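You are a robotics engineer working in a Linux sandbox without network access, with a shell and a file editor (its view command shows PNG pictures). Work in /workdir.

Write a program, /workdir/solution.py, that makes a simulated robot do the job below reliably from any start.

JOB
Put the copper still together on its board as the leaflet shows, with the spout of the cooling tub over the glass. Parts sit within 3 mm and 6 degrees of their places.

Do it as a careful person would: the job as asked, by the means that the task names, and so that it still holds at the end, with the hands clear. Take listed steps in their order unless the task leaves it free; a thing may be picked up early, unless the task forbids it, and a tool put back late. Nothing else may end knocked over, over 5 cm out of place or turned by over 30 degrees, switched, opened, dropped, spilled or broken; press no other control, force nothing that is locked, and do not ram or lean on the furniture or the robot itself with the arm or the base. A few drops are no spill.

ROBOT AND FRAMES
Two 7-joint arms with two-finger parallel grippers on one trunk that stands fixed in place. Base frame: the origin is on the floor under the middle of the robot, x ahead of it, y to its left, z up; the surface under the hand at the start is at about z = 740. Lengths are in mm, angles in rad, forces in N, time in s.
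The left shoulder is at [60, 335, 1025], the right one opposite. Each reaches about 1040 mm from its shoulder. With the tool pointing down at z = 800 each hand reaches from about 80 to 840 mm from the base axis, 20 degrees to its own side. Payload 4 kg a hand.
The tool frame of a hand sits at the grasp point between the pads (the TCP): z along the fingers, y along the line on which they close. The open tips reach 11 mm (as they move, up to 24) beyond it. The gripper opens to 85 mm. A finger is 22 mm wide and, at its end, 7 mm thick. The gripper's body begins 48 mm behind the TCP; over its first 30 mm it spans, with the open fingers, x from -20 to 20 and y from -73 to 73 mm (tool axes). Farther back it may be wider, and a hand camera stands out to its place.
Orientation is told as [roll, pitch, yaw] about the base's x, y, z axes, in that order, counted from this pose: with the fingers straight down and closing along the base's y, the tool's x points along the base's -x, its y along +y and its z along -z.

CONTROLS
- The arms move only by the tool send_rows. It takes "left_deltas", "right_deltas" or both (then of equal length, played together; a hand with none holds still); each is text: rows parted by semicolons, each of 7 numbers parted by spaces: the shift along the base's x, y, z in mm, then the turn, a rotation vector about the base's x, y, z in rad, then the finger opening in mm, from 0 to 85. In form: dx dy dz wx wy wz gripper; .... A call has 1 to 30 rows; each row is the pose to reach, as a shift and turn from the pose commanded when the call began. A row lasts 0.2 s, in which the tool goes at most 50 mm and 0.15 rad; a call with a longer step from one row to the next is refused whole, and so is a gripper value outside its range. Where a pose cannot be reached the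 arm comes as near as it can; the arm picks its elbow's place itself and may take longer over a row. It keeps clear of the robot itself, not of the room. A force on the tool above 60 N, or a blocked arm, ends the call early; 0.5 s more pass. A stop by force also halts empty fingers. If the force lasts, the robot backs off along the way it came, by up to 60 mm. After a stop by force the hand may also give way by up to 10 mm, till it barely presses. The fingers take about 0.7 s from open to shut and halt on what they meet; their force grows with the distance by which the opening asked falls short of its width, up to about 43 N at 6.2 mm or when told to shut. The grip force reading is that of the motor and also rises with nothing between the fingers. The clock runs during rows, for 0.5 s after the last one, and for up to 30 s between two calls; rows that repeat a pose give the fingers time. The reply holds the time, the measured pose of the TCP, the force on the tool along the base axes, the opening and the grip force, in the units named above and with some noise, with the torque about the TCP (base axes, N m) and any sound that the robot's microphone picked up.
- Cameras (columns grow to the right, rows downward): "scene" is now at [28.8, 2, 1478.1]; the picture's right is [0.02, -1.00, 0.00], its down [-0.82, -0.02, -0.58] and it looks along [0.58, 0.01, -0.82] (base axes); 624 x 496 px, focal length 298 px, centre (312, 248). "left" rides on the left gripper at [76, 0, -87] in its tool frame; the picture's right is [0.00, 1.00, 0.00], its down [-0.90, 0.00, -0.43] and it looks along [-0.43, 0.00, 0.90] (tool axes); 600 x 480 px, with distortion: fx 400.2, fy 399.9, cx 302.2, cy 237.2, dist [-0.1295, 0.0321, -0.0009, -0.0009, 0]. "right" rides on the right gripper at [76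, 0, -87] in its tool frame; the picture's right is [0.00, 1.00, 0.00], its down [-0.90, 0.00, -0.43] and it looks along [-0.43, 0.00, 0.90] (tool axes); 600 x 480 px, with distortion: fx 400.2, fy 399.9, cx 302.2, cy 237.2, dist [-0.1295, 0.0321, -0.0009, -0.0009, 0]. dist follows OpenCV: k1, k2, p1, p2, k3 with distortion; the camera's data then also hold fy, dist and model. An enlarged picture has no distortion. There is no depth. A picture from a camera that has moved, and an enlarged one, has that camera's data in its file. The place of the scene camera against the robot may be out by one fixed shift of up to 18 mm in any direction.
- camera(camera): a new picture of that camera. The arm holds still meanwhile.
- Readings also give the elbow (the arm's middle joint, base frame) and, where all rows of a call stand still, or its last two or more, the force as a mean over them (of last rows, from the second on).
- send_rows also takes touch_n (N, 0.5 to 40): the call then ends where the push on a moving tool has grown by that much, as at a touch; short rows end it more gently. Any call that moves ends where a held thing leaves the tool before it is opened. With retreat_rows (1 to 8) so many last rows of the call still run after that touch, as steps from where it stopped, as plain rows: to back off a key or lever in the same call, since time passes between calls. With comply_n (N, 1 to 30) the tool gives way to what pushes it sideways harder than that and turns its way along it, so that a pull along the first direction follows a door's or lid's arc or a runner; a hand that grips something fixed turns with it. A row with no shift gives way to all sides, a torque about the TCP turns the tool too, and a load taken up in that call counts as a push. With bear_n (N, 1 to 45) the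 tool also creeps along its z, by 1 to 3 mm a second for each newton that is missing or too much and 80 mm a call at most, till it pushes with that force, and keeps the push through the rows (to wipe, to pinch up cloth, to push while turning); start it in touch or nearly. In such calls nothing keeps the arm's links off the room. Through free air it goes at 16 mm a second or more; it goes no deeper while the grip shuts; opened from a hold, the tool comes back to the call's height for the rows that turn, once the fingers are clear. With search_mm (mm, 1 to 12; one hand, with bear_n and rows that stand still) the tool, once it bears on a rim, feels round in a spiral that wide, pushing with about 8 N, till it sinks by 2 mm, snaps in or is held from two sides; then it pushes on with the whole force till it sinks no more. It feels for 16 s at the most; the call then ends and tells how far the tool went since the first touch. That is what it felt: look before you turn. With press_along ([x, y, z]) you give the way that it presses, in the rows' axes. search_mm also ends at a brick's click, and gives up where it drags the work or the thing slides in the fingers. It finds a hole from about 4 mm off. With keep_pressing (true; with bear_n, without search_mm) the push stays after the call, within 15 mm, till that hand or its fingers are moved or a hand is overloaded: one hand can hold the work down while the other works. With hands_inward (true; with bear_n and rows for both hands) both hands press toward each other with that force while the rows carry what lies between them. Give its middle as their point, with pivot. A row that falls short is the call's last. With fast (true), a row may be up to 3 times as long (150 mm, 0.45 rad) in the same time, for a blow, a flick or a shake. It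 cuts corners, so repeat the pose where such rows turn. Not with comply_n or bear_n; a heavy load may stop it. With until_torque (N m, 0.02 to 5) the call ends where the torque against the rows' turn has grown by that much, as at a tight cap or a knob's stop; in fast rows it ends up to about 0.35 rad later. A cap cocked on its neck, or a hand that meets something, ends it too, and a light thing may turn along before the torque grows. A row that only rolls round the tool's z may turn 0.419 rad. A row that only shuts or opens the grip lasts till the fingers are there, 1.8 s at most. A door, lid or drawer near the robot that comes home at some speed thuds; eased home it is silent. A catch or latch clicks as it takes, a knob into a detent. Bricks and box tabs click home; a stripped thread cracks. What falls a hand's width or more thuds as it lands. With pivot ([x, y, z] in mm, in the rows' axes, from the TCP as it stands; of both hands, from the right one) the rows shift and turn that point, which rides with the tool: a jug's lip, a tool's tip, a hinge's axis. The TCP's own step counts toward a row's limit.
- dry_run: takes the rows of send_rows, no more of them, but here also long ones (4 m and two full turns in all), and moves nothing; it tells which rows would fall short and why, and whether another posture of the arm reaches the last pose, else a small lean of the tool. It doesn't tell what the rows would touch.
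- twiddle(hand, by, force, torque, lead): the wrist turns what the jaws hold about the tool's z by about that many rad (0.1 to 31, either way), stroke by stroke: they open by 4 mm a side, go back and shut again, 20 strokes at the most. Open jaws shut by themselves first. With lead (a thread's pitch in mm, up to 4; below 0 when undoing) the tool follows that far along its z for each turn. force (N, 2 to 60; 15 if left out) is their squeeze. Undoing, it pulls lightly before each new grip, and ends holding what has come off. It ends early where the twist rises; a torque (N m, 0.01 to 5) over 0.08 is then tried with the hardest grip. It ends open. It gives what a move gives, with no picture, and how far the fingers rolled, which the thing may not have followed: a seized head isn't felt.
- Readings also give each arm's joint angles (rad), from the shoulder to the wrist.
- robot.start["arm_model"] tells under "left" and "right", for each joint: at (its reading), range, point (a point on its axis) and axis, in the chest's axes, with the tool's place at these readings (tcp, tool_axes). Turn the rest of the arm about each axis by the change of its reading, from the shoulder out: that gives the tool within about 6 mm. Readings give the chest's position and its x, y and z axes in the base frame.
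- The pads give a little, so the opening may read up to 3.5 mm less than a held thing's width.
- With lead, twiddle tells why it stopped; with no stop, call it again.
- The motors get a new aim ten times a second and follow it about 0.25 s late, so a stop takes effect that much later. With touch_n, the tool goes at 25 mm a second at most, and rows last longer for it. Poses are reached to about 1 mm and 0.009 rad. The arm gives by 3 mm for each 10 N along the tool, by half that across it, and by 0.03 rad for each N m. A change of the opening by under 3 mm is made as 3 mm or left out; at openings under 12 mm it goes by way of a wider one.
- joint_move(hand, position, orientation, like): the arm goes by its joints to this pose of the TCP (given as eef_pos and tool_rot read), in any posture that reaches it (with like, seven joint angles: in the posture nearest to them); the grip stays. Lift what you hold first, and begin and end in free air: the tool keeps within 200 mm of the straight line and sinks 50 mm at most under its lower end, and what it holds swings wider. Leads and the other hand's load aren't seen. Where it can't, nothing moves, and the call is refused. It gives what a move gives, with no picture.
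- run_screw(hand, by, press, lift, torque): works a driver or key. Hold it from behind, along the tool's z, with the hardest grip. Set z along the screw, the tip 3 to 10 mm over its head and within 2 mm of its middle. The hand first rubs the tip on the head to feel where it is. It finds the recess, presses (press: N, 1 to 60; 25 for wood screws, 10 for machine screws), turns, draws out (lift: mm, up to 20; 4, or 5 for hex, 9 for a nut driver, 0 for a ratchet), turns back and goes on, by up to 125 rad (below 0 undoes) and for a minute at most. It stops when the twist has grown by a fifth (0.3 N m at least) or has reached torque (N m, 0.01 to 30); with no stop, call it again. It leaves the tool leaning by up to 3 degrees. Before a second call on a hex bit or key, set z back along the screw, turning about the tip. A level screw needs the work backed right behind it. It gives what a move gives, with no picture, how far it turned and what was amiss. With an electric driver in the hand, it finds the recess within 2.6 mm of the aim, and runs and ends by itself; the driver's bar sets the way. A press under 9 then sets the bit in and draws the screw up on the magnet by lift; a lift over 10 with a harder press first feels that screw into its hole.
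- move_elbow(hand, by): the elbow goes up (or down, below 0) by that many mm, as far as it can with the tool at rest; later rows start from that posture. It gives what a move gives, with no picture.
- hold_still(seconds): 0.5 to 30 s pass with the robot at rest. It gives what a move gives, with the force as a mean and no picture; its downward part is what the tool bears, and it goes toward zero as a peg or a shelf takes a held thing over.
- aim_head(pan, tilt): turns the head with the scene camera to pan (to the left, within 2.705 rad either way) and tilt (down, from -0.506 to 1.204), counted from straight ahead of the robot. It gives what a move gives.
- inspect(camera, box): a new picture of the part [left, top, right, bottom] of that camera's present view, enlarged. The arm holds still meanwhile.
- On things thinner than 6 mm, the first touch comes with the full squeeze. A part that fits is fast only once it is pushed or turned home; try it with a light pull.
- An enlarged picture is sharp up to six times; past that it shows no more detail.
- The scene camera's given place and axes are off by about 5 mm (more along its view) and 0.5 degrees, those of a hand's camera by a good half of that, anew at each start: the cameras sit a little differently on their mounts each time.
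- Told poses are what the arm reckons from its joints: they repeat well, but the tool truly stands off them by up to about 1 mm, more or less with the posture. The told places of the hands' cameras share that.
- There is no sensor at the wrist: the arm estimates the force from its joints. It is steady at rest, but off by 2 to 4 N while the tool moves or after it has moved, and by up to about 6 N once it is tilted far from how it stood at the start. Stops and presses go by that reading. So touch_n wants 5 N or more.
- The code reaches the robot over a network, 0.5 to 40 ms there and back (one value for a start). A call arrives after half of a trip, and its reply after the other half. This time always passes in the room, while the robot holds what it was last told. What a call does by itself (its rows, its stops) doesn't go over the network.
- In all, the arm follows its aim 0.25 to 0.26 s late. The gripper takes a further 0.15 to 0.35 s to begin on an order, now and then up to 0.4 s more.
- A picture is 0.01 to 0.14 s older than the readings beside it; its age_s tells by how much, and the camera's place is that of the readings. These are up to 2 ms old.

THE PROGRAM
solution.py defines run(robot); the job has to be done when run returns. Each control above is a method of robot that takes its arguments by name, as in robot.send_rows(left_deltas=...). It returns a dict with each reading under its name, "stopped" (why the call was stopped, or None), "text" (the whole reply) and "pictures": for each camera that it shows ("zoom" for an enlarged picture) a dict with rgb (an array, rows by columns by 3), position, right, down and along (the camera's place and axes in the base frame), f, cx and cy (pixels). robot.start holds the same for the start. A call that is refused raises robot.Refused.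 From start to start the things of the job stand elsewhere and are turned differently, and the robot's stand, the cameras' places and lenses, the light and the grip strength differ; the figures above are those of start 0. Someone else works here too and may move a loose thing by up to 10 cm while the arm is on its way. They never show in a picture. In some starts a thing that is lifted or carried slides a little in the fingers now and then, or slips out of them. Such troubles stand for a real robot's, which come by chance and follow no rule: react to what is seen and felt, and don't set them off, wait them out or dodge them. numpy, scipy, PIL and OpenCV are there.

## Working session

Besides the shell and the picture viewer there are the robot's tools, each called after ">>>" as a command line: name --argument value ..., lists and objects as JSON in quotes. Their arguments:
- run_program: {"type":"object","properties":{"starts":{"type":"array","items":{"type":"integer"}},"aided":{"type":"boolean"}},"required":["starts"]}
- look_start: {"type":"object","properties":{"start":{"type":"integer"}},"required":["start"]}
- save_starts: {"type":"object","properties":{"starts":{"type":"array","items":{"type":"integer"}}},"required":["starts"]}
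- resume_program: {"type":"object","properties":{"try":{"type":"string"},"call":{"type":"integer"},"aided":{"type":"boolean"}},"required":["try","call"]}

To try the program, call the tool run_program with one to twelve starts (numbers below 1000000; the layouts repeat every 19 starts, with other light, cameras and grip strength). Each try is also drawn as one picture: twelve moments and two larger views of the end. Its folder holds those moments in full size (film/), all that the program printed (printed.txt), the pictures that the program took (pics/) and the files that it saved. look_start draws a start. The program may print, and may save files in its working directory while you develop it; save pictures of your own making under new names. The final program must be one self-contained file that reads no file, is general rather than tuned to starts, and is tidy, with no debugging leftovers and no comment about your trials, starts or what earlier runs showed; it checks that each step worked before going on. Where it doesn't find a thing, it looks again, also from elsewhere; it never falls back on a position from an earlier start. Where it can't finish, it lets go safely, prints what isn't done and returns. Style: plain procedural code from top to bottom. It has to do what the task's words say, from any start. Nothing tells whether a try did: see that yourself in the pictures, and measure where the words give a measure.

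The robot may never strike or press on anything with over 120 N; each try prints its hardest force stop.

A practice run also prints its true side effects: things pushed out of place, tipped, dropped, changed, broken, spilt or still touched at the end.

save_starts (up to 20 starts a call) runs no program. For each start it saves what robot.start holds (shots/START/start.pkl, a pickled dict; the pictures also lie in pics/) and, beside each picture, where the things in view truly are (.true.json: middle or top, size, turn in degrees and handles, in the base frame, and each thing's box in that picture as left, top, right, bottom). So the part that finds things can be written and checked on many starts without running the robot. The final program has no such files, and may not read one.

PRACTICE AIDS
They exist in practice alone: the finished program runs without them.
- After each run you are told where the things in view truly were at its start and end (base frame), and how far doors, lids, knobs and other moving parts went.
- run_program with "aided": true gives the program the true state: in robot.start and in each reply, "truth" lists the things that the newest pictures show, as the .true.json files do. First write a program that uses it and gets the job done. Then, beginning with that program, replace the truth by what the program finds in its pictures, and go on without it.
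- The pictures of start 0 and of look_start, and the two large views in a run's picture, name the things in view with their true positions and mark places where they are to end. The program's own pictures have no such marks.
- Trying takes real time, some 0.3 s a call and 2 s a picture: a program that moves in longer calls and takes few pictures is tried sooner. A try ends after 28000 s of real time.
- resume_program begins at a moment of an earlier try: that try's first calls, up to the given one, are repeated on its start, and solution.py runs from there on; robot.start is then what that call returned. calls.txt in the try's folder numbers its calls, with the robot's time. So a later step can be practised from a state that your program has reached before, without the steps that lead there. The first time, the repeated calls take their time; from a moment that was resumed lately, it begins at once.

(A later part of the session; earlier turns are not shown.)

```bash
cd /workdir && cat src/d_looking.py
```

```text
# ---------------------------------------------------------------- looking

# The leaflet's order. For each part: its place on the board, its turns there in degrees (none for a round part),
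# how deep it goes in, and the part that then comes over it.
SEATS = {
    "burner": ((-95, 0, 18), (), 6, "boiler"),
    "tripod 1": ((-95, 0, 18), (90, 210, 330), 8, "boiler"),
    "tripod 2": ((55, 0, 18), (60, 180, 300), 8, "tub"),
    "boiler": ((-95, 0, 64.5), (), 7, "head"),
    "sieve": ((-95, 0, 134), (), 16.5, "head"),
    "head": ((-95, 0, 140.5), (), 10, "neck"),
    "glass": ((133, 0, 18), (), 5, "tub"),
    "tub": ((55, 0, 64.5), (0,), 7, "coil"),
    "coil": ((55, 0, 76.7), (0,), 69.4, "neck"),
    "neck": ((-20, 0, 168.4), (0,), 12.3, "thermometer"),
    "thermometer": ((-69, 0, 255.8), (0,), 13, None)}
# What to search for, large things first: the step in mm, the turns to try, and the score that counts as found.
SEARCHES = {
    "board": (6, range(0, 360, 5), 0.3), "leaflet": (10, range(-135, -44, 3), 0.2),
    "bottle 1": (6, [0], 0.18), "bottle 2": (6, [0], 0.18),
    "pipe rest": (4, range(0, 360, 6), 0.34), "thermometer rest": (3, range(0, 90, 15), 0.34),
    "tub": (3, [0], 0.35), "boiler": (3, [0], 0.35), "coil": (3, range(0, 360, 90), 0.35), "head": (3, [0], 0.35),
    "neck": (3, range(0, 360, 4), 0.35), "tripod 1": (3, range(0, 120, 10), 0.35),
    "tripod 2": (3, range(0, 120, 10), 0.35), "burner": (2.5, [0], 0.42), "sieve": (2.5, [0], 0.35),
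    "thermometer": (2.5, [0], 0.42), "glass": (2.5, [0], 0.32)}
TALL = ("leaflet", "bottle 1", "bottle 2")
# Parts that may stand in a rest, and how high above the table they are then.
RESTS = {"neck": ("pipe rest", 8.0), "thermometer": ("thermometer rest", 5.2)}
# The turns about its own axis to try for a part that has fallen over and is not round.
TUMBLES = {"tripod": (0, 30, 60, 90), "coil": (0, 90, 180, 270), "neck": (-20, 0, 20, 160, 180, 200)}
EVERY_TURN = range(0, 360, 15)
SEEN, WELL_SEEN = 0.33, 0.42
# How far each camera may sit off its told place, along and about its axes.
MOUNT_SLACKS = {"scene": [12] * 3 + [0.008] * 3, "left": [3] * 3 + [0.005] * 3, "right": [3] * 3 + [0.005] * 3}

lenses = {}
built = []


def seats(name, degrees=None):
    """The poses in which the part belongs on the board."""
    return turned(things["board"] @ frame(SEATS[name][0]), degrees or SEATS[name][1] or EVERY_TURN)


def in_place(name, leeway=1.0):
    distance, angle = min((gap(seat, things[name]) for seat in seats(name)), key=lambda pair: pair[1])
    return distance < 2.7 * leeway and (angle if SEATS[name][1] else tilt(things[name])) < 0.08 * leeway


def scene_view(robot):
    """The whole table from the head, put together from enlarged pictures."""
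    park(robot)
    whole = robot.camera(camera="scene")["pictures"]["scene"]
    centre, size, f = np.array([whole["cx"], whole["cy"]]), np.array(whole["rgb"].shape[1::-1]), 900.0
    low = np.maximum(centre + whole["f"] * np.array([-1.15, -0.62]), 0)
    high = np.minimum(centre + whole["f"] * np.array([1.15, 0.46]), size)
    zoom = f / whole["f"]
    rgb = np.zeros((*((high - low) * zoom).astype(int)[::-1], 3), np.uint8)
    centre = (centre - low) * zoom
    counts = np.ceil((high - low) * zoom / size - 0.15).astype(int)
    xs, ys = (np.linspace(low[k], high[k], counts[k] + 1) for k in (0, 1))
    boxes = [np.clip((x0 - 2, y0 - 2, x1 + 3, y1 + 3), 0, np.tile(size, 2)).astype(int).tolist()
             for x0, x1 in zip(xs, xs[1:]) for y0, y1 in zip(ys, ys[1:])]
    for tile in [whole] + [robot.inspect(camera="scene", box=edges)["pictures"]["zoom"] for edges in boxes]:
        scale = f / tile["f"]
        shift = centre - 0.5 - scale * (np.array([tile["cx"], tile["cy"]]) - 0.5)
        cv2.warpAffine(np.ascontiguousarray(tile["rgb"]), np.c_[scale * np.eye(2), shift], rgb.shape[1::-1], rgb,
                       cv2.INTER_CUBIC, cv2.BORDER_TRANSPARENT)
    return make_view(dict(whole, rgb=rgb, f=f, cx=centre[0], cy=centre[1]), "scene")


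def hand_view(robot, hand, points=None):
    """A picture from the hand, enlarged to these points if any are given."""
    pause(robot)
    lens = lenses[hand]
    size = np.array(lens["rgb"].shape[1::-1])
    middle, half = size / 2, size / 2
    if points is not None:
        local = place(inv(tool(hand) @ lens["mount"] @ mounts[hand]), points)
        ray = np.clip(local[:, :2] / np.maximum(local[:, 2:], 10), -1, 1)
        square = np.sum(ray ** 2, 1, keepdims=True)
        at = lens["f"] * ray * (1 + lens["dist"][0] * square + lens["dist"][1] * square ** 2) + (lens["cx"], lens["cy"])
        low, high = np.clip([at.min(0), at.max(0)], 0, size)
        half = half * np.clip(np.max((high - low + 50) / size), 0.25, 1)
        middle = np.clip((low + high) / 2, half, size - half)
    reply = robot.inspect(camera=hand, box=np.r_[middle - half, middle + half].round().astype(int).tolist())
    width = round(readings[hand + "_gripper_width"])
    view = make_view(reply["pictures"]["zoom"], hand, [(fingers(max(width - 1, 0), width + 2), tool(hand))])
    if hand not in greys:
        learn_grey([view])
    return view


def viewpoint(hand, target, distance, roll, maps):
    """The cost and the pose of the easiest look at the target, with the wrist's roll near the given one."""
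    yaws, leans = np.meshgrid(np.radians(EVERY_TURN), np.linspace(-0.6, 0.6, 7))
    poses = hand_poses((0, 0, 0), np.stack([0 * yaws, leans, yaws], -1).reshape(-1, 3))
    poses[:, :3, 3] = target - place(poses @ lenses[hand]["mount"], distance * unit(np.array([0, -0.12, 1])))
    lift = np.maximum(rises(hand, poses, hand_points(85, 85), maps)[0] + 30, 0)
    poses[:, 2, 3] += lift
    cost = strain(hand, poses) + 6 * (leans.ravel() + 0.2) ** 2 + lift / 20 + 3 * (posture(hand, poses)[4] - roll) ** 2
    return cost.min() + norm(tool(hand)[:2, 3] - target[:2]) / 300, hand, poses[np.argmin(cost)]


def look_at(robot, target, distance, roll, points=None, hands=tuple(SIDES)):
    """A view of the target from the better placed hand, or None if neither gets there."""
    maps = height_maps([30])
    options = [viewpoint(hand, target, distance, roll, maps) for hand in hands]
    for cost, hand, pose in sorted(options, key=lambda option: option[0]):
        if np.isfinite(cost):
            park(robot, but=hand)
            if cross_to(robot, hand, pose):
                return hand_view(robot, hand, points)
    return None


def track(name, view, reach, degrees=(0,)):
    """Corrects the place and the turn of a thing that is about where it should be; tells whether it was seen."""
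    mesh, others = mesh_of(name), bodies(name)
    pose = home_in(mesh, turned(things[name], degrees), shifts_within(reach), [view], others, (2, 2, 0, 0, 0, 0.03))
    if score_in([view], mesh, pose, others) < SEEN:
        return False
    things[name] = pose
    return True


def track_still(view, others):
    """Corrects the pose of the board with all that is built on it, and returns that correction."""
    board = things["board"]
    whole = join(MESHES["board"], *[moved(mesh_of(name), inv(board) @ things[name]) for name in built])
    others = [*others, *bodies("board", *built)]
    for reach, degrees in ((5, [0]), (105, range(-20, 21, 2))):
        pose = home_in(whole, turned(board, degrees), shifts_within(reach), [view], others, (2, 2, 0, 0, 0, 0.01))
        if score_in([view], whole, pose, others) > 0.27:
            for name in ["board"] + built:
                things[name] = pose @ inv(board) @ things[name]
            return pose @ inv(board)
    raise Trouble("the board is not where it was")


def resting_spots(step, middle, radius, levels=(0, 18, 40, 65, 90, 115, 140, 170, 200, 230, 260)):
    """Spots on the table around a point, and in layers over it where there is something to lie on or in."""
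    spots = table_spots(step)
    spots = spots[norm((spots - middle)[:, :2], axis=1) < radius]
    tops = height_maps([20], *TALL, *missing)[0].take(map_cells(spots))
    return np.vstack([spots[tops > TABLE + level - 10] + level * UP for level in levels])


def search_upright(name, view, spots):
    """The pose of a thing that stands upright at one of these spots, or None."""
    step, degrees, least = SEARCHES[name]
    found = search(mesh_of(name), turned(np.eye(4), degrees), spots, step, view, bodies(name))
    if not found or found[0][0] < least:
        return None
    pose = found[0][1]
    rest, height = RESTS.get(name, (None, 0))
    if rest in things and gap(things[rest], pose)[0] < 25:
        pose[:3, 3] = things[rest][:3, 3] + height * UP
    return pose


def search_fallen(name, view, middle, radius):
    """The likeliest poses of a part that may lie in any way around this point."""
    mesh, step, spins = mesh_of(name), SEARCHES[name][0], TUMBLES.get(kind(name), [0])
    attitudes = []
    for lean in np.radians(range(0, 181, 15)):
        count = 40 if name == "neck" else int(24 * np.sin(lean)) + 1
        for own in np.radians(spins):
            pose = lying(mesh, frame(turn=(lean, 0, 0)) @ spin(own))
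            attitudes += [spin(yaw) @ pose for yaw in np.linspace(0, TURN, count, endpoint=False)]
    found = search(mesh, attitudes, resting_spots(step, middle, radius), step, view, bodies(name), loose=1)
    return [pose for score, pose in found[:4] if score > 0.18]


def read_mark(name, views):
    """Turns a part about its own axis so that its mark lies where the views show it; tells whether that was clear."""
    if kind(name) not in MARKS:
        return True
    mesh, mark = mesh_of(name), MARKS[kind(name)]
    period = 360 // len(SEATS[name][1])
    degrees = np.arange(0, period, 2)
    per_mm = 60 / norm(mark["points"][:, :2], axis=1).mean()
    others = [(other, pose) for other, pose in bodies(name) if gap(pose, things[name])[0] < 150 + other["radius"]]
    poses = [things[name] @ spin(angle) for angle in np.radians(degrees)]
    scores = np.array([score_in(views, mark, pose, [(mesh, pose), *others], per_mm) for pose in poses])
    best = np.argmax(scores)
    rival = scores[np.abs((degrees - degrees[best] + period / 2) % period - period / 2) > 24].max()
    if scores[best] > 0.25:
        things[name] = fit(mesh, poses[best], views, (1, 1, 0, 0, 0, 0.02), others, (5, 3))
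    return scores[best] > max(2 * rival, 0.3)


def stand_upright(name, views):
    """Takes a part to stand exactly upright on the table, the board, its rest or its seat, if it nearly does."""
    pose = things[name].copy()
    floors = TABLE + np.array([0, 18, RESTS.get(name, (None, 0))[1], SEATS[name][0][2]])
    floor = floors[np.argmin(np.abs(floors - pose[2, 3]))]
    if tilt(pose) > 0.05 or abs(floor - pose[2, 3]) > 3:
        return False
    middle = place(pose, mesh_of(name)["middle"])
    pose = spin(np.arctan2(pose[1, 0], pose[0, 0]))
    pose[:3, 3] = np.r_[(middle - place(pose, mesh_of(name)["middle"]))[:2], floor]
    things[name] = home_in(mesh_of(name), [pose], shifts_within(2), views, bodies(name), (2, 2, 0, 0, 0, 0.02))
    return True


def examine(robot, name, guesses=()):
    """Measures a part from close by, from more sides unless one is enough; tells whether it is there."""
    mesh, first, views, score = mesh_of(name), things[name], [], 0.0
    turn_known = name == "coil" and name not in missing and in_place(name, 2)  # its mark is faint inside the tub
    for roll in (None, 0, 2.1, -2.1):
        middle = place(things[name], mesh["middle"])
        around = middle + shifts_within(mesh["radius"] + 5, mesh["radius"] + 5, np.vstack([np.eye(3)[:2], 0.5 * UP]))
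        near = [hand for hand in SIDES if norm(place(inv(tool(hand)), middle) - (0, 0, 90)) < 65]
        if roll is None:
            view = hand_view(robot, near[0], corners(mesh, things[name])) if near else None
        else:
            view = look_at(robot, middle, 200 + mesh["radius"], roll, around)
        if view is None:
            continue
        views.append(view)
        others, slack = bodies(name), (3, 3, 3, 0.05, 0.05, 0.05)
        guesses = [things[name], *guesses]
        if len(views) == 1:
            shifts, per_mm = shifts_within(4 if roll is None else 20), 1.2
        else:
            shifts, per_mm = shifts_within(18, 2, np.eye(3)), 0.75
            if score < 0.55 and (name in missing or score < SEEN):
                guesses += search_fallen(name, view, middle, 50)
        poses = [home_in(mesh, [guess], shifts, views, others, slack, per_mm=per_mm) for guess in guesses]
        poses.append(home_in(mesh, [first], shifts_within(2), views, others, slack))
        scores = [score_in(views, mesh, pose, others, strict=True) for pose in poses]
        score, guesses = max(scores), [poses[k] for k in np.argsort(scores)[-2:-5:-1]]
        if score < 0.2 and name not in missing:
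            break
        things[name] = poses[np.argmax(scores)]
        if score > SEEN:
            upright = stand_upright(name, views)
            if (turn_known or read_mark(name, views)) and upright and score > WELL_SEEN:
                break
    if score < SEEN:
        lose(name)
        return False
    missing.pop(name, None)
    return True


def wide_views(robot, last):
    """Views to search in: from three sides around a point, from the head, and then from all over the table."""
    for roll in (0, 2.1, -2.1):
        yield look_at(robot, np.r_[last[:2], TABLE + 30], 420, roll), last, 250
    yield scene_view(robot), last, 2000
    for spot in sorted(table_spots(250), key=lambda spot: norm(spot - last)):
        yield look_at(robot, spot, 420, 0), spot, 250


def find(robot, name):
    """Looks for a lost part until it is found: in its seat, standing about, or fallen over."""
    mesh, last = mesh_of(name), missing[name]
    for view, middle, radius in wide_views(robot, last):
        for way in ("standing", "seated", "fallen") if view else ():
            if way == "standing":
                pose = search_upright(name, view, resting_spots(SEARCHES[name][0], middle, radius, (0, 18)))
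                guesses = [] if pose is None else [pose]
            elif way == "seated":
                pose = home_in(mesh, seats(name)[:1], shifts_within(3), [view], bodies(name), (2, 2, 0, 0, 0, 0.03))
                guesses = [pose] if score_in([view], mesh, pose, bodies(name), strict=True) > SEEN else []
            else:
                guesses = search_fallen(name, view, middle, radius)
            if guesses:
                things[name] = guesses[0]
                missing[name] = place(guesses[0], mesh["middle"])
                if examine(robot, name, guesses[1:]):
                    return
                missing[name] = last
    raise Trouble("the %s is nowhere to be seen" % name)


def review(robot):
    """The parts that the head should see and does not see where they are thought to be."""
    scene, doubtful = scene_view(robot), []
    for name in SEATS:
        if name in things and colour_in(scene, mesh_of(name), things[name], bodies(name))[1] > 0.4:
            mesh, others = mesh_of(name), bodies(name)
            pose = home_in(mesh, [things[name]], shifts_within(5), [scene], others, (2, 2, 1, 0, 0, 0.02))
            if score_in([scene], mesh, pose, others) < SEEN:
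                doubtful.append(name)
    return doubtful


def reconcile(sightings):
    """Sets the cameras' mounts and the board's pose so that they agree with each (view, board's pose in it)."""
    board, first, matches = MESHES["board"], things["board"], []
    for view, pose in sightings:
        pose = fit(board, pose, [view], (4, 4, 4, 0.012, 0.012, 0.012), bodies("board"), (5, 3, 3))
        points = outline(board, pose, view, count=80)[0]
        matches.append((view, points, pixels(view, place(inv(eye(view)) @ pose, points))))
    slacks = np.array([*MOUNT_SLACKS.values(), (30, 30, 0, 0, 0, 0.1)])

    def misses(amounts):
        *changes, shift = [frame(row[:3], row[3:]) for row in amounts.reshape(-1, 6) * slacks]
        mounts.update(zip(MOUNT_SLACKS, changes))
        things["board"] = first @ shift
        return np.concatenate([amounts] + [np.ravel(pixels(view, place(inv(eye(view)) @ first @ shift, points)) - at)
                                           for view, points, at in matches])

    misses(least_squares(misses, np.zeros(slacks.size), loss="soft_l1", f_scale=2).x)


def calibrate(robot, scene):
    """Corrects all three cameras' mounts from pictures of the board taken with the hands turned several ways."""
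    sightings, before = [(scene, things["board"])], eye(scene)
    for hand, side in SIDES.items():
        for roll, along in zip(side * np.array([-2.1, -0.7, 0.7, 2.1]), (90, -90, 90, -90)):
            view = look_at(robot, place(things["board"], (along, 0, 18)), 260, roll, hands=[hand])
            if view and track("board", view, 18 if sightings[1:] else 45, (-3, -1.5, 0, 1.5, 3)):
                sightings.append((view, things["board"]))
        if sightings[-1][0]["camera"] == hand:
            learn_grey([view for view, _ in sightings if view["camera"] == hand])
    if not sightings[1:]:
        raise Trouble("the hands do not see the board")
    reconcile(sightings)
    for name, pose in things.items():
        if name != "board":
            lens, middle = eye(scene)[:3, 3], place(pose, mesh_of(name)["middle"])
            ray = place(eye(scene) @ inv(before), middle) - lens
            things[name] = frame(lens + ray * (middle[2] - lens[2]) / ray[2] - middle) @ pose
    for name in things:
        if name not in ("board", *TALL):
            track(name, scene, 5)


def survey(robot):
    """Finds the table and all things on it."""
    table.update(pose=frame((600, 0, TABLE)), half=np.array([600, 1200]))
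    for hand in SIDES:
        rise(robot, hand, max(rest_pose(hand)[2, 3] - tool(hand)[2, 3], 0), 38)
    for pan, down in ((0.0, 0.98), (0.15, 0.9), (-0.15, 1.05)):
        readings.update(robot.aim_head(pan=pan, tilt=down))
        scene = scene_view(robot)
        if "scene" not in greys:
            learn_grey([scene])
            learn_table(scene)
        for name in [name for name in SEARCHES if name not in things]:
            pose = search_upright(name, scene, table_spots(SEARCHES[name][0]))
            if pose is not None:
                things[name] = pose
        if len(things) == len(SEARCHES):
            break
    if "board" not in things:
        raise Trouble("the board is nowhere to be seen")
    missing.update({name: things["board"][:3, 3] for name in SEATS if name not in things})
    calibrate(robot, scene)
```

```bash
cd /workdir && cat src/b_vision.py
```

```text
# ---------------------------------------------------------------- matching meshes to pictures

mounts = {name: np.eye(4) for name in ("scene", "left", "right")}
greys = {}
table = {}


def told_pose(picture):
    pose = frame(picture["position"])
    pose[:3, :3] = Rotation.from_matrix(np.c_[picture["right"], picture["down"], picture["along"]]).as_matrix()
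    return pose


def slopes(smooth):
    """The products xx, xy and yy of the picture's slopes, summed over its brightness and its colours."""
    tensor = np.zeros_like(smooth)
    for mix in ((1 / 3, 1 / 3, 1 / 3), (1.2, -1.2, 0), (0.4, 0.4, -0.8)):
        tone = cv2.transform(np.log(smooth + 25), np.float32([mix]))
        gx, gy = cv2.Sobel(tone, -1, 1, 0, scale=1 / 8), cv2.Sobel(tone, -1, 0, 1, scale=1 / 8)
        for k, (a, b) in enumerate(((gx, gx), (gx, gy), (gy, gy))):
            tensor[..., k] += a * b
    return tensor


def make_view(picture, camera, blockers=(), scale=1.0):
    """What the matching needs of an undistorted picture; blockers are (mesh, pose) that may hide things in it."""
    rgb = np.asarray(picture["rgb"], np.float32)
    if scale < 1:
        rgb = cv2.resize(rgb, None, fx=scale, fy=scale, interpolation=cv2.INTER_AREA)
    rgb = cv2.GaussianBlur(rgb, (0, 0), 0.9)
    tensor = slopes(rgb)
    return dict(camera=camera, told=told_pose(picture), f=picture["f"] * scale, size=np.array(rgb.shape[1::-1]),
                centre=np.array([picture["cx"], picture["cy"]]) * scale - 0.5, level=np.log(rgb + 6),
                tensor=tensor, grain=float(np.sqrt(np.median(tensor[..., 0] + tensor[..., 2]))),
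                blockers=list(blockers), picture=picture)


def eye(view):
    return view["told"] @ mounts[view["camera"]]


def pixels(view, local):
    return view["centre"] + view["f"] * local[..., :2] / np.maximum(local[..., 2:], 1.0)


def within(view, at, border=3):
    inside = (at > border) & (at < view["size"] - 1 - border)
    return inside[..., 0] & inside[..., 1]


def sample(image, at):
    return cv2.remap(image, np.float32(at), None, cv2.INTER_LINEAR)


def facing(mesh, pose):
    """Which quads face a camera, the mesh's pose being given in that camera's frame."""
    return np.sum(mesh["normals"] * (inv(pose)[:3, 3] - mesh["points"][mesh["quads"][:, 0]]), 1) > 0


def hidden(local, bodies):
    """Which of these points, in a camera's frame, lie behind one of the (mesh, pose in that frame)."""
    ray = local[:, :2] / local[:, 2:]
    out = np.zeros(len(local), bool)
    for mesh, pose in bodies:
        middle = place(pose, mesh["middle"])
        if norm(np.cross(unit(local), middle), axis=1).min() > mesh["radius"]:
            continue
        corner = place(pose, mesh["points"])[mesh["quads"]]
        flat = corner[..., :2] / np.maximum(corner[..., 2:], 1.0)
        low, high = flat.min(1), flat.max(1)
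        keep = np.flatnonzero(facing(mesh, pose) & (corner[..., 2].min(1) > 5)
                              & (high > ray.min(0)).all(1) & (low < ray.max(0)).all(1))
        low, high = low[keep], high[keep]
        i, k = np.nonzero((ray[:, :1] > low[:, 0]) & (ray[:, :1] < high[:, 0])
                          & (ray[:, 1:] > low[:, 1]) & (ray[:, 1:] < high[:, 1]))
        k = keep[k]
        a = flat[k] - ray[i, None]
        b = np.roll(a, -1, 1)
        inside = (a[..., 0] * b[..., 1] - a[..., 1] * b[..., 0] < 1e-12).all(1)
        normal = mesh["normals"][k] @ pose[:3, :3].T
        share = np.sum(normal * corner[k, 0], 1) / np.minimum(np.sum(normal * local[i], 1), -1e-9)
        out[i[inside & ((1 - share) * local[i, 2] > 1.0)]] = True
    return out


def shown(points, mesh, pose, view, others, framed):
    """Which of these points of the mesh the view shows; unless framed, they may lie beyond its border."""
    to_eye = inv(eye(view))
    local = place(to_eye @ pose, points)
    keep = (local[:, 2] > 20) & (within(view, pixels(view, local)) | (not framed))
    if keep.any():
        bodies = [(mesh, pose), *others, *view["blockers"]] if framed else [(mesh, pose)]
        keep[keep] = ~hidden(local[keep], [(m, to_eye @ p) for m, p in bodies])
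    return keep


def outline(mesh, pose, view, others=(), count=500, framed=True):
    """Points on the edges of the mesh that this view shows, with their tangents, in the mesh's frame."""
    local = inv(eye(view)) @ pose
    front = facing(mesh, local)[mesh["sides"]]
    ends = mesh["points"][mesh["edges"][(front[:, 0] != front[:, 1]) | (mesh["sharp"] & front.any(1))]]
    flat = pixels(view, place(local, ends))
    length = np.clip(norm(flat[:, 1] - flat[:, 0], axis=1), 1e-6, 900)
    if framed:
        length *= (flat.max(1) > 0).all(1) & (flat.min(1) < view["size"]).all(1)
    total = np.cumsum(length)
    marks = np.arange(0.5, total[-1], max(2.0, total[-1] / count))
    k = np.searchsorted(total, marks)
    points = ends[k, 0] + ((total[k] - marks) / length[k])[:, None] * (ends[k, 1] - ends[k, 0])
    keep = shown(points, mesh, pose, view, others, framed)
    return points[keep], unit(ends[k, 1] - ends[k, 0])[keep]


def surface(mesh, pose, view, others=(), count=400, framed=True):
    """Spots of the mesh that this view shows, evenly spread in the picture, and what they are made of."""
    spots, quads = mesh["spots"][:3 * count], mesh["spot_quads"][:3 * count]
    frontal = np.sum(mesh["normals"][quads] * unit((inv(pose) @ eye(view))[:3, 3] - spots), 1)
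    keep = frontal > np.linspace(0.05, 1, len(spots))
    keep[keep] = shown(spots[keep], mesh, pose, view, others, framed)
    return spots[keep], mesh["stuff"][quads[keep]]


def across(view, local, points, tangents):
    """The pixels of outline points and the unit normals of the outline there."""
    at = pixels(view, place(local, points))
    along = unit(pixels(view, place(local, points + 0.1 * tangents)) - at)
    return at, np.stack([-along[:, 1], along[:, 0]], 1)


def strength(view, at, normal):
    """The slope of the picture along these normals, and from 0 to 1 how clear an edge that is."""
    xx, xy, yy = np.moveaxis(sample(view["tensor"], at), -1, 0)
    nx, ny = np.moveaxis(normal.astype(np.float32), -1, 0)
    square = nx * nx * xx + 2 * nx * ny * xy + ny * ny * yy
    slope = np.sqrt(np.maximum(square - 3 * (xx + yy - square), 0))
    return slope, slope ** 2 / (slope ** 2 + (2.0 * view["grain"] + 1e-4) ** 2) * (0.6 + 0.4 * slope / (slope + 0.04))


def edges_near(view, at, normal, span):
    """For each outline point the offsets of the four best edges along its normal, and their weights."""
    steps = np.arange(-span - 1, span + 2.0)
    slope, clear = strength(view, at[:, None] + steps[:, None] * normal[:, None], normal[:, None])
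    before, here, after = slope[:, :-2], slope[:, 1:-1], slope[:, 2:]
    weight = clear[:, 1:-1] * ((here > before) & (here >= after))
    offset = steps[1:-1] + 0.5 * (after - before) / np.maximum(2 * here - before - after, 1e-9)
    best = np.argsort(-weight, 1)[:, :4]
    weight = np.take_along_axis(weight, best, 1)
    return np.take_along_axis(offset, best, 1) * (weight > 0), weight


def fit(mesh, pose, views, slack, others=(), spans=(8, 4, 3), about=None):
    """Draws the pose onto the edges in the views, held back by the six slacks along and about a frame's axes."""
    about = pose if about is None else about
    offset, stiffness, change = inv(about) @ pose, (np.array(slack) + 1e-6) ** -2, np.zeros(6)
    for span in spans:
        rows, offsets, weights = [], [], []
        for view in views:
            points, tangents = outline(mesh, pose, view, others)
            if len(points) < 8:
                continue
            to_eye = inv(eye(view)) @ pose
            at, normal = across(view, to_eye, points, tangents)
            local = place(to_eye, points)
            pull = np.c_[normal, -np.sum(normal * local[:, :2], 1) / local[:, 2]] * view["f"] / local[:, 2:]
            pull = pull @ (to_eye @ inv(offset))[:3, :3]
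            rows.append(np.c_[pull, np.cross(place(offset, points), pull)])
            found, weight = edges_near(view, at, normal, span)
            offsets.append(found)
            weights.append(weight)
        if not rows:
            break
        rows, offsets, weights = np.vstack(rows), np.vstack(offsets), np.vstack(weights)
        step = np.zeros(6)
        for width in np.geomspace(span / 2, max(0.8, span / 5), 8):
            miss = offsets - (rows @ step)[:, None]
            trust = weights * np.exp(-0.5 * (miss / width) ** 2)
            trust /= (trust.sum(1, keepdims=True) + 0.15) * (3 * width) ** 2
            step += np.linalg.solve(rows.T @ (rows * trust.sum(1, keepdims=True)) + np.diag(stiffness),
                                    rows.T @ (trust * miss).sum(1) - (change + step) * stiffness)
        change += step
        pose = about @ frame(change[:3], change[3:]) @ offset
    return pose


def grid(low, high, step):
    return np.stack(np.meshgrid(np.arange(low[0], high[0], step), np.arange(low[1], high[1], step), [TABLE],
                                indexing="ij"), -1)[:, :, 0]


def on_table(spots, border=0):
    return (np.abs(place(inv(table["pose"]), spots)[..., :2]) < table["half"] - border).all(-1)


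def table_spots(step):
    spots = grid((50, -1000), (1200, 1000), step)
    return spots[on_table(spots)]


def learn_table(view):
    """The rectangle of the table top, from where the view shows its grey."""
    spots = grid((50, -1000), (1200, 1000), 4)
    at = pixels(view, place(inv(eye(view)), spots))
    red, light, blue = np.moveaxis(sample(view["level"], at) - greys[view["camera"]], -1, 0)
    bare = within(view, at) & (np.hypot(red - light, light - blue) < 0.11) & (light > -0.4) & (light < 0.3)
    bare = cv2.morphologyEx(bare.astype(np.uint8), cv2.MORPH_OPEN, np.ones((7, 7), np.uint8))
    labels = cv2.connectedComponents(cv2.dilate(bare, np.ones((5, 5), np.uint8)))[1] * bare
    top = labels == 1 + np.argmax(np.bincount(labels.ravel(), minlength=2)[1:])
    middle, size, angle = cv2.minAreaRect(spots[top, :2].astype(np.float32))
    table.update(pose=frame((*middle, TABLE), (0, 0, np.radians(angle))), half=np.array(size) / 2)


def learn_grey(views):
    """The colour that the table has in this camera: the commonest one where the table should be."""
    levels = []
    for view in views:
        at = pixels(view, place(inv(eye(view)), grid((280, -480), (800, 480), 8)))
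        levels.append(sample(view["level"], at)[within(view, at)])
    levels = np.vstack(levels)
    levels = levels[levels[:, 0] - levels[:, 2] <= np.percentile(levels[:, 0] - levels[:, 2], 25) + 0.2]
    greys[views[0]["camera"]] = np.median(levels, 0)


def ramp(values, low, high):
    return np.clip((values - low) / (high - low), 0, 1)


def suits(level):
    """For each stuff and each pixel, from 0 to 255, how well these colours, taken against the table's, suit it."""
    red, light, blue = np.moveaxis(level, -1, 0)
    warm, yellow = red - light, light - blue
    hue, vivid = np.degrees(np.arctan2(yellow, warm)), np.hypot(warm, yellow)
    dull, metal = 255 * ramp(vivid, 0.3, 0.18), 255 * ramp(vivid, 0.12, 0.25)
    green = cv2.GaussianBlur(yellow - 1.2 * warm, (0, 0), 1.5)
    return np.uint8([
        metal * ramp(hue, 15, 25) * ramp(hue, 56, 48),
        metal * ramp(hue, 57, 64) * ramp(hue, 98, 88),
        metal * ramp(hue, 45, 50) * ramp(hue, 70, 62),
        dull * ramp(light, -0.3, -0.5),
        dull * ramp(light, 0.1, 0.3),
        dull * ramp(light, -0.9, -0.6),
        dull * ramp(green, 0.015, 0.045) * ramp(light, 0.55, 0.4) * ramp(light, -0.6, -0.4),
        255 * ramp(light, -0.3, -0.6) * ramp(green, 0.12, 0.25) * ramp(warm, 0.1, 0)])


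def tints(view):
    if "tints" not in view:
        view["tints"] = np.hstack([suits(band - greys[view["camera"]]) for band in np.array_split(view["level"], 4)])
    return view["tints"]


def unexplained(view, others):
    """The tints without those that the known things account for."""
    layers = tints(view).copy()
    for mesh, pose in others:
        local = inv(eye(view)) @ pose
        corner = place(local, mesh["points"])[mesh["quads"]]
        keep = facing(mesh, local) & (corner[..., 2].min(1) > 20)
        for quad, stuff in zip(np.round(pixels(view, corner[keep])).astype(np.int32), mesh["stuff"][keep]):
            cv2.fillConvexPoly(layers[stuff], quad, 0)
    return layers


def tint_at(layers, at, stuff):
    _, height, width = layers.shape
    x, y = (at[..., 0] + 0.5).astype(np.int32), (at[..., 1] + 0.5).astype(np.int32)
    inside = (x >= 0) & (x < width) & (y >= 0) & (y < height)
    return layers.take(((stuff * height + y) * width + x) * inside) * inside / np.float32(255)


def shifted_pixels(view, pose, points, shifts):
    """The pixels of the points (rows) under each shift (columns) of their pose."""
    to_eye = inv(eye(view))
    x, y, z = np.float32(place(to_eye @ pose, points).T)[:, :, None] + np.float32(to_eye[:3, :3] @ shifts.T)[:, None]
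    scale = float(view["f"]) / np.maximum(z, 1)
    return cv2.merge([x * scale + float(view["centre"][0]), y * scale + float(view["centre"][1])])


def edge_scores(mesh, pose, view, shifts, others=(), framed=True):
    """How well the mesh's edges lie on the picture's, for each shift of the pose."""
    points, tangents = outline(mesh, pose, view, others, 200, framed)
    if len(points) < 12:
        return np.zeros(len(shifts))
    normal = across(view, inv(eye(view)) @ pose, points, tangents)[1][:, None]
    return np.concatenate([strength(view, shifted_pixels(view, pose, points, some), normal)[1].mean(0)
                           for some in np.array_split(shifts, len(shifts) // 2000 + 1)])


def near_outlines(view, at, bodies):
    """Which of these pixels lie close to the outline of one of the bodies."""
    lines = [np.full((1, 2), -99.0)]
    for k, (mesh, pose) in enumerate(bodies):
        points = outline(mesh, pose, view, bodies[:k] + bodies[k + 1:], 1500)[0]
        lines.append(pixels(view, place(inv(eye(view)) @ pose, points)))
    return KDTree(np.vstack(lines)).query(at)[0] < 4


def score_in(views, mesh, pose, others, per_mm=2.5, strict=False):
    """From 0 to 1, how well the edges in the views bear out the mesh at this pose.

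    A strict score leaves out the edges that the other things would make there anyway.
    """
    total, count = 0.0, 30 if strict else 10
    for view in views:
        view = rescaled(view, place(pose, mesh["middle"]), per_mm)
        points, tangents = outline(mesh, pose, view, others)
        if len(points) >= 8:
            at, normal = across(view, inv(eye(view)) @ pose, points, tangents)
            offsets, weights = edges_near(view, at, normal, 3)
            hits = (weights * np.exp(-0.5 * (offsets / 1.2) ** 2)).max(1)
            hits = hits[~near_outlines(view, at, others)] if strict else hits
            total, count = total + hits.sum(), count + len(hits)
    return total / count


def colour_in(view, mesh, pose, others):
    """How well the colours bear out the mesh at this pose, and the share of it that the view shows."""
    spots, stuff = surface(mesh, pose, view, others)
    if len(spots) < 5:
        return 0.0, 0.0
    colour = tint_at(tints(view), pixels(view, place(inv(eye(view)) @ pose, spots)), stuff).mean()
    return colour, len(spots) / len(surface(mesh, pose, view, framed=False)[0])


def rescaled(view, middle, per_mm):
    """The view at no more than so many pixels per mm at that point."""
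    now = view["f"] / max(place(inv(eye(view)), middle)[2], 60)
    scale = 2 ** (np.round(2 * np.log2(per_mm / now)) / 2)
    if scale >= 1:
        return view
    if scale not in view:
        view[scale] = make_view(view["picture"], view["camera"], view["blockers"], scale)
    return view[scale]


def shifts_within(reach, step=1.2, axes=np.eye(3)[:2]):
    marks = np.arange(-np.ceil(reach / step), np.ceil(reach / step) + 1) * step
    return np.stack(np.meshgrid(*[marks] * len(axes)), -1).reshape(-1, len(axes)) @ axes


def home_in(mesh, guesses, shifts, views, others, slack, about=None, per_mm=1.2):
    """The pose that suits the views best, starting from the best of the guesses under any of the shifts."""
    middle = place(guesses[0], mesh["middle"])
    coarse, fine = ([rescaled(view, middle, scale) for view in views] for scale in (per_mm, 4.0))
    scores = np.array([sum(edge_scores(mesh, guess, view, shifts, others) for view in coarse) for guess in guesses])
    scores = (scores + 1e-6) * (1 - 0.1 * norm(shifts, axis=1) / (norm(shifts, axis=1).max() + 1))
    k, j = np.unravel_index(np.argmax(scores), scores.shape)
    pose = frame(shifts[j]) @ guesses[k]
    for scaled, spans in ((coarse, (4, 3)), (fine, (5, 3, 3))):
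        pose = fit(mesh, pose, scaled, slack, others, spans,
                   frame(place(pose, mesh["middle"])) if about is None else about)
    return pose


def search(mesh, attitudes, spots, step, view, others, loose=0):
    """The likeliest (score, pose) of the mesh in these attitudes at these spots, a step apart, the best first.

    A loose search lets the height and the tilt follow the picture as well.
    """
    spots = spots[within(view, pixels(view, place(inv(eye(view)), spots + mesh["middle"][2] * UP)))]
    if not len(spots):
        return []
    coarse = rescaled(view, spots.mean(0), 1.7 / step)
    layers = unexplained(coarse, others)
    way = eye(view)[:3, 3] - spots.mean(0)
    width = int(2 * mesh["radius"] * coarse["f"] / norm(way)) + 3
    at = pixels(coarse, place(inv(eye(view)), spots + mesh["middle"][2] * UP))
    busy = np.uint8(255) * (coarse["tensor"][..., 0] + coarse["tensor"][..., 2] > (3 * coarse["grain"]) ** 2)
    shares = np.array([cv2.blur(layer, (width, width)) for layer in (*layers, busy)])
    plenty = [(tint_at(shares, at, stuff) > 0.03) & (tint_at(shares, at, 8) > 2 / width) for stuff in range(8)]
    found = []
    for attitude in attitudes:
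        frontal = mesh["normals"][mesh["spot_quads"][:600]] @ attitude[:3, :3].T @ unit(way)
        chosen = np.flatnonzero(frontal > np.linspace(0.1, 1, 600))[:80]
        stuff = mesh["stuff"][mesh["spot_quads"][chosen]]
        left = spots[plenty[np.bincount(stuff).argmax()]]
        total = np.zeros(len(left))
        for first, last, least in ((0, 4, 0.2), (4, 16, 0.35), (16, 80, 0.45)):
            if len(left) and first < len(chosen):
                at = shifted_pixels(coarse, attitude, mesh["spots"][chosen[first:last]], left)
                total = total + tint_at(layers, at, stuff[first:last, None]).sum(0)
                keep = total > least * len(chosen[:last])
                left, total = left[keep], total[keep]
        cells = np.floor(left[:, :2] / (0.25 * norm(way))) @ [1, 1000]
        for number in np.unique(cells):
            near, colour = left[cells == number], total[cells == number] / len(chosen)
            middle = near[np.argmax(colour)]
            scores = colour * edge_scores(mesh, frame(middle) @ attitude, coarse, near - middle, framed=False)
            found.append((scores.max(), frame(near[np.argmax(scores)]) @ attitude))
    tried, fitted = [], []
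    for _, pose in sorted(found, key=lambda item: -item[0]):
        if len(tried) < 6 + 10 * loose and not any(np.less(gap(pose, other), (4 * step, 0.3)).all() for other in tried):
            tried.append(pose)
            level = frame(place(pose, mesh["middle"]))
            slack = np.array([step, step, 4 * loose, 0.06 * loose, 0.06 * loose, 0.05])
            pose = fit(mesh, pose, [coarse], 2 * slack, others, (4, 3), level)
            fine = rescaled(view, level[:3, 3], 3.4 / step)
            pose = fit(mesh, pose, [fine], slack, others, (4, 3), level)
            colour, share = colour_in(fine, mesh, pose, others)
            fitted.append((score_in([view], mesh, pose, others, 3.4 / step) * colour * min(1.0, 1.5 * share), pose))
    return sorted(fitted, key=lambda item: -item[0])
```

```bash
cd /workdir && cat dev/wrap.py dev/hooks.py dev/replay.py dev/brief.sh dev/pic.py dev/t25.py dev/ed.py; ls runs | tail -30
```

```text
import sys,time,pickle,functools,traceback
import numpy as np
from dl import *
LOG=open('log.txt','w',buffering=1); TRUTH={}; REC=[]; NP=[0]
def log(*a): print(*a,file=LOG)
def r(x,n=1): return np.round(np.asarray(x,float),n).tolist()
class Proxy:
    def __init__(s,robot):
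        s.r=robot; s.start=robot.start; s.Refused=robot.Refused; s.n=0; s.see(robot.start); s.f=open('/dev/null' if SHOTS[0] else 'rec.pkl','wb'); pickle.dump(('start',{},s.slim(robot.start)),s.f)
    def slim(s,o):
        o=dict(o); o['pictures']={k:dict(p,rgb=cv2.imencode('.png',np.asarray(p['rgb']))[1]) for k,p in (o.get('pictures') or {}).items()}; return o
    def see(s,o):
        for t in o.get('truth') or []:
            if t['name']=='iron tripod': continue
            TRUTH[KIND.get(t['name'],t['name'])]=t
        if o.get('truth'): TRUTH['last']=o['truth']
        c=[t for t in o.get('truth') or [] if t['name']=='iron tripod']
        if len(c)==2: TRUTH['tripods']=c
    def __getattr__(s,k):
        def f(**kw):
            o=getattr(s.r,k)(**kw); s.n+=1; s.see(o); pickle.dump((k,kw,s.slim(o)),s.f); s.f.flush(); NP[0]=s.n
            if k=='send_rows':
                h='left' if 'left_deltas' in kw else 'right'; rows=kw[h+'_deltas'].split(';')
                log('  #%d %s %d rows %s %s-> %s %s w%.1f F%s %s'%(s.n,h[0],len(rows),r(rows[-1].split()[:3]),{a:b for a,b in kw.items() if 'deltas' not in a} or '',o[h+'_eef_pos'],r(o[h+'_tool_rot'],2),o[h+'_gripper_width'],r(o[h+'_wrist_force'],0),o['stopped'] or ''),*[l for l in o['text'].split('\n') if 'reach' in l or 'sound' in l or 'heard' in l])
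            elif k=='dry_run' and 'every row' not in o['text']: log('  #%d dry'%s.n,o['text'][:300])
            return o
        return f
def err(name,P):
    c=[tp(t) for t in TRUTH.get('last',[]) if KIND.get(t['name'],t['name'])==name.rstrip(' 12')]
    if not c: return None
    Q=min((q for _,q in c),key=lambda q:norm(q[:2,3]-P[:2,3])); return r(P[:3,3]-Q[:3,3]),r(np.degrees(np.arctan2(*(Q[:3,:3].T@P[:3,:3])[1::-1,0])),0)
def pz(P): return r(P[:3,3]),r(Rotation.from_matrix(P[:3,:3]).as_euler('xyz',degrees=True))
import os
SHOTS=[os.environ.get('SHOTS')]
def shot(v,label,items):
    if not SHOTS[0]: return
    im=draw(v,items); cv2.putText(im,'#%d %s'%(NP[0],label),(4,16),0,0.55,(255,255,0),2)
    cv2.imwrite('%s/%04d_%s.png'%(SHOTS[0],NP[0],label.replace(' ','_')),im[...,::-1])
def hook(name,after):
    f=getattr(S,name)
    @functools.wraps(f)
    def g(*a,**k):
        out=f(*a,**k); after(out,*a,**k); return out
    setattr(S,name,g)
def main(robot,fn=None):
    t0=time.time(); p=Proxy(robot)
    import hooks; hooks.install(sys.modules[__name__])
    try: (fn or S.run)(p)
    except Exception: log(traceback.format_exc()); print(traceback.format_exc()[-150:])
    finally: log('real %.0f s'%(time.time()-t0))
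import numpy as np,os,json,time,resource
from numpy.linalg import inv,norm
def install(W):
    S=W.S; log=W.log; r=W.r; last={'views':[]}
    def N(): return '#%d'%W.NP[0]
    def sc(o,vs,m,*a,**k):
        last['s']=o
        if k.get('strict'): last.setdefault('strict',[]).append(round(float(o),2))
        if last.get('marks') is not None: last['marks'].append(o)
    W.hook('score_in',sc)
    def truth(n,P):
        c=[t for t in W.TRUTH.get('last',[]) if W.KIND.get(t['name'],t['name'])==S.kind(n)]
        if not c: return None
        p=S.corners(S.mesh_of(n),P); mid=(p.min(0)+p.max(0))/2
        t=min(c,key=lambda t:norm(mid-t['centre']))
        if abs(t['tilt'])<3: return W.err(n,P)
        return 'TILT %s/%.0f mid'%(t['tilt'],np.degrees(S.tilt(P))),r(S.place(P,S.mesh_of(n)['middle'])-t['centre'])
    def tr(o,n,v,*a,**k):
        log(N(),'track',n,v['camera'],o,'%.2f'%last['s'],W.pz(S.things[n]),truth(n,S.things[n])); W.shot(v,'track '+n,[(S.mesh_of(n),S.things[n])])
    W.hook('track',tr)
    def se(o,m,att,sp,st,v,*a,**k):
        last['q']=o[0][0] if o else 0
        if k.get('loose'):
            log(N(),'fallen',v['camera'],[(round(float(s),2),r(P[:3,3],0),round(np.degrees(S.tilt(P)))) for s,P in o[:3]],'%.0fs'%(time.process_time()-last.get('t',0)))
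            W.shot(v,'fallen',[(m,P) for s,P in o[:1]])
    W.hook('search',se)
    W.hook('resting_spots',lambda *a,**k:last.update(t=time.process_time()))
    W.hook('search_upright',lambda o,n,v,*a,**k:log(N(),'seek',n,v['camera'],o is not None,'%.2f'%last['q'],W.pz(o) if o is not None else ''))
    W.hook('calibrate',lambda o,*a:log('mounts',{k:W.pz(m) for k,m in S.mounts.items()},'board',W.pz(S.things['board'])))
    def pa(o,*a):
        log('  #%d pause'%W.NP[0],*[(S.readings[h+'_eef_pos'],S.readings[h+'_gripper_width'],S.readings[h+'_wrist_force']) for h in S.SIDES if abs(S.readings[h+'_eef_pos'][1])<690])
    W.hook('pause',pa)
    def hv(o,*a,**k):
        last['v']=o
        if last.get('ex') is not None: last['ex'].append(o)
    W.hook('hand_view',hv)
    def around(name,before,after):
        f=getattr(S,name)
        def g(*a,**k):
            st=before(*a,**k); out='EXC'
            try: out=f(*a,**k); return out
            finally: after(out,st,*a,**k)
        setattr(S,name,g)
    def ex(o,st,robot,n,*a):
        P=S.things.get(n); vs=last.pop('ex')
        log(N(),'examine',n,o,len(vs),'views',last.pop('strict',[]),*([W.pz(P),truth(n,P),'off',W.pz(inv(S.seats(n)[0])@P) if S.in_place(n,6) else ''] if P is not None else []))
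        for k,v in enumerate(vs): W.shot(v,'examine%d %s'%(k,n),[(S.mesh_of(n),P)] if P is not None else [])
    around('examine',lambda *a:last.update(ex=[],strict=[]),ex)
    def mk(o,st,n,vs):
        s=np.array(last.pop('marks'))
        if len(s):
            d=np.arange(len(s)); b=s.argmax(); log('   mark',n,o,'%.2f/%.2f'%(s[b],s[np.abs((d-b+len(s)/2)%len(s)-len(s)/2)>12].max()),truth(n,S.things[n]))
    around('read_mark',lambda *a:last.update(marks=[]),mk)
    def pl(o,t0,n,doubt,**k):
        if o=='EXC': return
        hand,width,grip,goal,depth=o; T=S.things[n]@grip if n in S.things else S.tool(hand); G=goal@grip; a,b=S.posture(hand,T),S.posture(hand,G)
        log(N(),'PLAN',n,doubt,hand,width,'depth',depth,'tipz %.1f'%S.place(grip,(0,0,S.tip(width)))[2],'lean',r([S.tilt(T,-S.UP),S.tilt(G,-S.UP)],2),'span/bend/roll/twist',[r([a[j],b[j]],1 if j>2 else 0) for j in (2,3,4,5)],W.pz(goal) if not depth else '','%.1fs'%(time.process_time()-t0))
    around('plan',lambda *a,**k:time.process_time(),pl)
    def lih(o,st,robot,hand):
        if hand not in S.held: return
        n,P=S.held[hand]; d=P@inv(st); P=S.tool(hand)@P
        log(N(),'inhand',n,'%.2f'%last['s'],'change',W.pz(d),truth(n,P)); W.shot(last['v'],'inhand '+n,[(S.mesh_of(n),P)])
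    around('look_in_hand',lambda robot,hand:S.held[hand][1],lih)
    def ts(o,b,v,*a):
        log(N(),'still','%.2f'%last['s'],'change',W.pz(inv(b)@S.things['board']),W.err('board',S.things['board']))
        W.shot(v,'still',[(S.mesh_of(n),S.things[n]) for n in ['board']+S.built]+[(S.mesh_of(n),S.tool(h)@p) for h,(n,p) in S.held.items()])
    around('track_still',lambda *a:S.things['board'],ts)
    def rv(o,st,*a): log(N(),'review',o,r(last.pop('marks'),2))
    around('review',lambda *a:last.update(marks=[]),rv)
    W.hook('put_in',lambda o,robot,n,*a:log(N(),'PUT',n))
    def pr(*a):
        log(N(),'PRINT',*a)
    S.print=pr
    W.hook('survey',lambda *a:log('rss',resource.getrusage(0).ru_maxrss//1000))
    def verdict(*a):
        T=W.TRUTH; out=[]
        if 'board' not in T: return
        B=W.tp(T['board'])[1]; bad=[]
        for n in S.SEATS:
            c=T.get('tripods',[]) if S.kind(n)=='tripod' else [T[n]] if n in T else []
            if not c: bad.append(n); continue
            Q=B@S.frame(S.SEATS[n][0]); t=min(c,key=lambda t:norm(W.tp(t)[1][:3,3]-Q[:3,3])); D=inv(Q)@W.tp(t)[1]
            yaw=np.degrees(np.arctan2(D[1,0],D[0,0])); e=min([abs((yaw-a+180)%360-180) for a in S.SEATS[n][1]] or [0])
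            out.append('%s %.1f/%.0f'%(n[:4],norm(D[:3,3]),max(e,t['tilt'])))
            if norm(D[:3,3])>3 or max(e,t['tilt'])>6: bad.append(n)
        msg='VERDICT %s %s rss %d t %.0f'%('BAD '+str(bad) if bad else 'ok',' '.join(out),resource.getrusage(0).ru_maxrss//1000,S.readings['time']); log(msg); print(msg[:80])
    W.hook('run',verdict)
    if os.path.exists('/workdir/dev/mode.py'):
        import mode; mode.install(W,around)
"""replay.py RUN [LAST]: replays the recorded replies; overlays go to /workdir/pics/rp"""
import sys,os,pickle,glob,shutil,cv2
def load(run):
    run=glob.glob('/workdir/runs/%s*'%run)[0]
    f=open(run+'/rec.pkl','rb'); rec=pickle.load(f)
    if isinstance(rec,tuple):
        rec=[rec]
        try:
            while True: rec.append(pickle.load(f))
        except (EOFError,pickle.UnpicklingError): pass
    return rec
def fat(o):
    o=dict(o); o['pictures']={k:dict(p,rgb=cv2.imdecode(p['rgb'],1)) for k,p in o['pictures'].items()}; return o
class End(BaseException): pass
class Fake:
    Refused=type('Refused',(Exception,),{})
    def __init__(s,rec,last=10**9): s.rec=rec; s.start=fat(rec[0][2]); s.n=0; s.last=last
    def __getattr__(s,k):
        def f(**kw):
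            s.n+=1
            if s.n>=len(s.rec) or s.n>s.last or s.rec[s.n][0]!=k: raise End('at %d: %s'%(s.n,k))
            return fat(s.rec[s.n][2])
        return f
def replay(run,last=10**9,out='/workdir/pics/rp'):
    shutil.rmtree(out,ignore_errors=True); os.makedirs(out); os.chdir(out); os.environ['SHOTS']=out
    import wrap
    try: wrap.main(Fake(load(run),last))
    except End as e: print('end',e)
    return wrap
if __name__=='__main__': replay(sys.argv[1],int(sys.argv[2]) if len(sys.argv)>2 else 10**9)
#!/bin/bash
# brief.sh RUN [from to]
grep -v "^  #" /workdir/runs/$1*/log.txt | grep -v "^   mark" | awk -F'[# ]' -v a=${2:-0} -v b=${3:-99999} '($2>=a && $2<=b) || !/^#/' | cut -c1-${4:-200}
"""pic.py out cols scale RUN:CALL ..."""
import sys,cv2,numpy as np; sys.path.insert(0,'/workdir/dev')
import replay
ims=[]; cache={}
for a in sys.argv[4:]:
    run,n=a.split(':'); n=int(n)
    if run not in cache: cache={run:replay.load(run)}
    rec=cache[run]
    while not rec[n][2]['pictures']: n-=1
    im=np.ascontiguousarray(list(replay.fat(rec[n][2])['pictures'].values())[0]['rgb'][...,::-1]); im=cv2.resize(im,(int(600*float(sys.argv[3])),int(480*float(sys.argv[3]))),interpolation=cv2.INTER_AREA)
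    cv2.putText(im,'%s #%d'%(run[-2:],n),(4,16),0,0.55,(0,255,255),2); ims.append(im)
c=int(sys.argv[2]); ims+=[ims[0]*0]*(-len(ims)%c)
cv2.imwrite(sys.argv[1],np.vstack([np.hstack(ims[i:i+c]) for i in range(0,len(ims),c)]))
"""stop at an examine and pickle the state: t25.py RUN NAME FIRSTCALL LASTCALL"""
import sys; sys.path.insert(0,'/workdir/dev')
import replay,pickle,numpy as np
import still as S
from dl import *
run,name,a,b=sys.argv[1],sys.argv[2],int(sys.argv[3]),int(sys.argv[4])
import wrap
f0=S.score_in; keep={}
def sc(views,mesh,pose,others,*x,**k):
    o=f0(views,mesh,pose,others,*x,**k)
    if k.get('strict') and a<=wrap.NP[0]<=b:
        D=inv(S.seats(name)[0])@pose
        print(wrap.NP[0],len(views),'%.2f'%o,D[:3,3],'tilt %.1f'%np.degrees(tilt(D)),'each',[float(round(f0([v],mesh,pose,others,*x,**k),2)) for v in views],'plain %.2f'%f0(views,mesh,pose,others))
        keep.update(views=[{k:w for k,w in v.items() if isinstance(k,str)} for v in views],things=dict(S.things),mounts=dict(S.mounts),greys=dict(S.greys))
    return o
S.score_in=sc
replay.replay(run,b)
pickle.dump(keep,open('/tmp/state.pkl','wb'))
import re
def sub(path, a, b, n=1):
    s=open(path).read(); assert s.count(a)>=1, (path,a[:60]); assert n==0 or s.count(a)==n,(s.count(a),a[:60]); open(path,'w').write(s.replace(a,b))
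def between(path, a, b, new):
    s=open(path).read(); i=s.index(a); j=s.index(b,i) if b else len(s); open(path,'w').write(s[:i]+new+s[j:])
017_start38
017_start39
017_start42
017_start44
017_start45
017_start46
017_start47
017_start48
017_start49
017_start50
017_start51
017_start52
018_start40
018_start43
018_start49
018_start52
018_start53
018_start54
019_start55
019_start56
020_start54
020_start57
020_start58
020_start59
021_start60
021_start61
021_start62
021_start63
021_start64
021_start65
```

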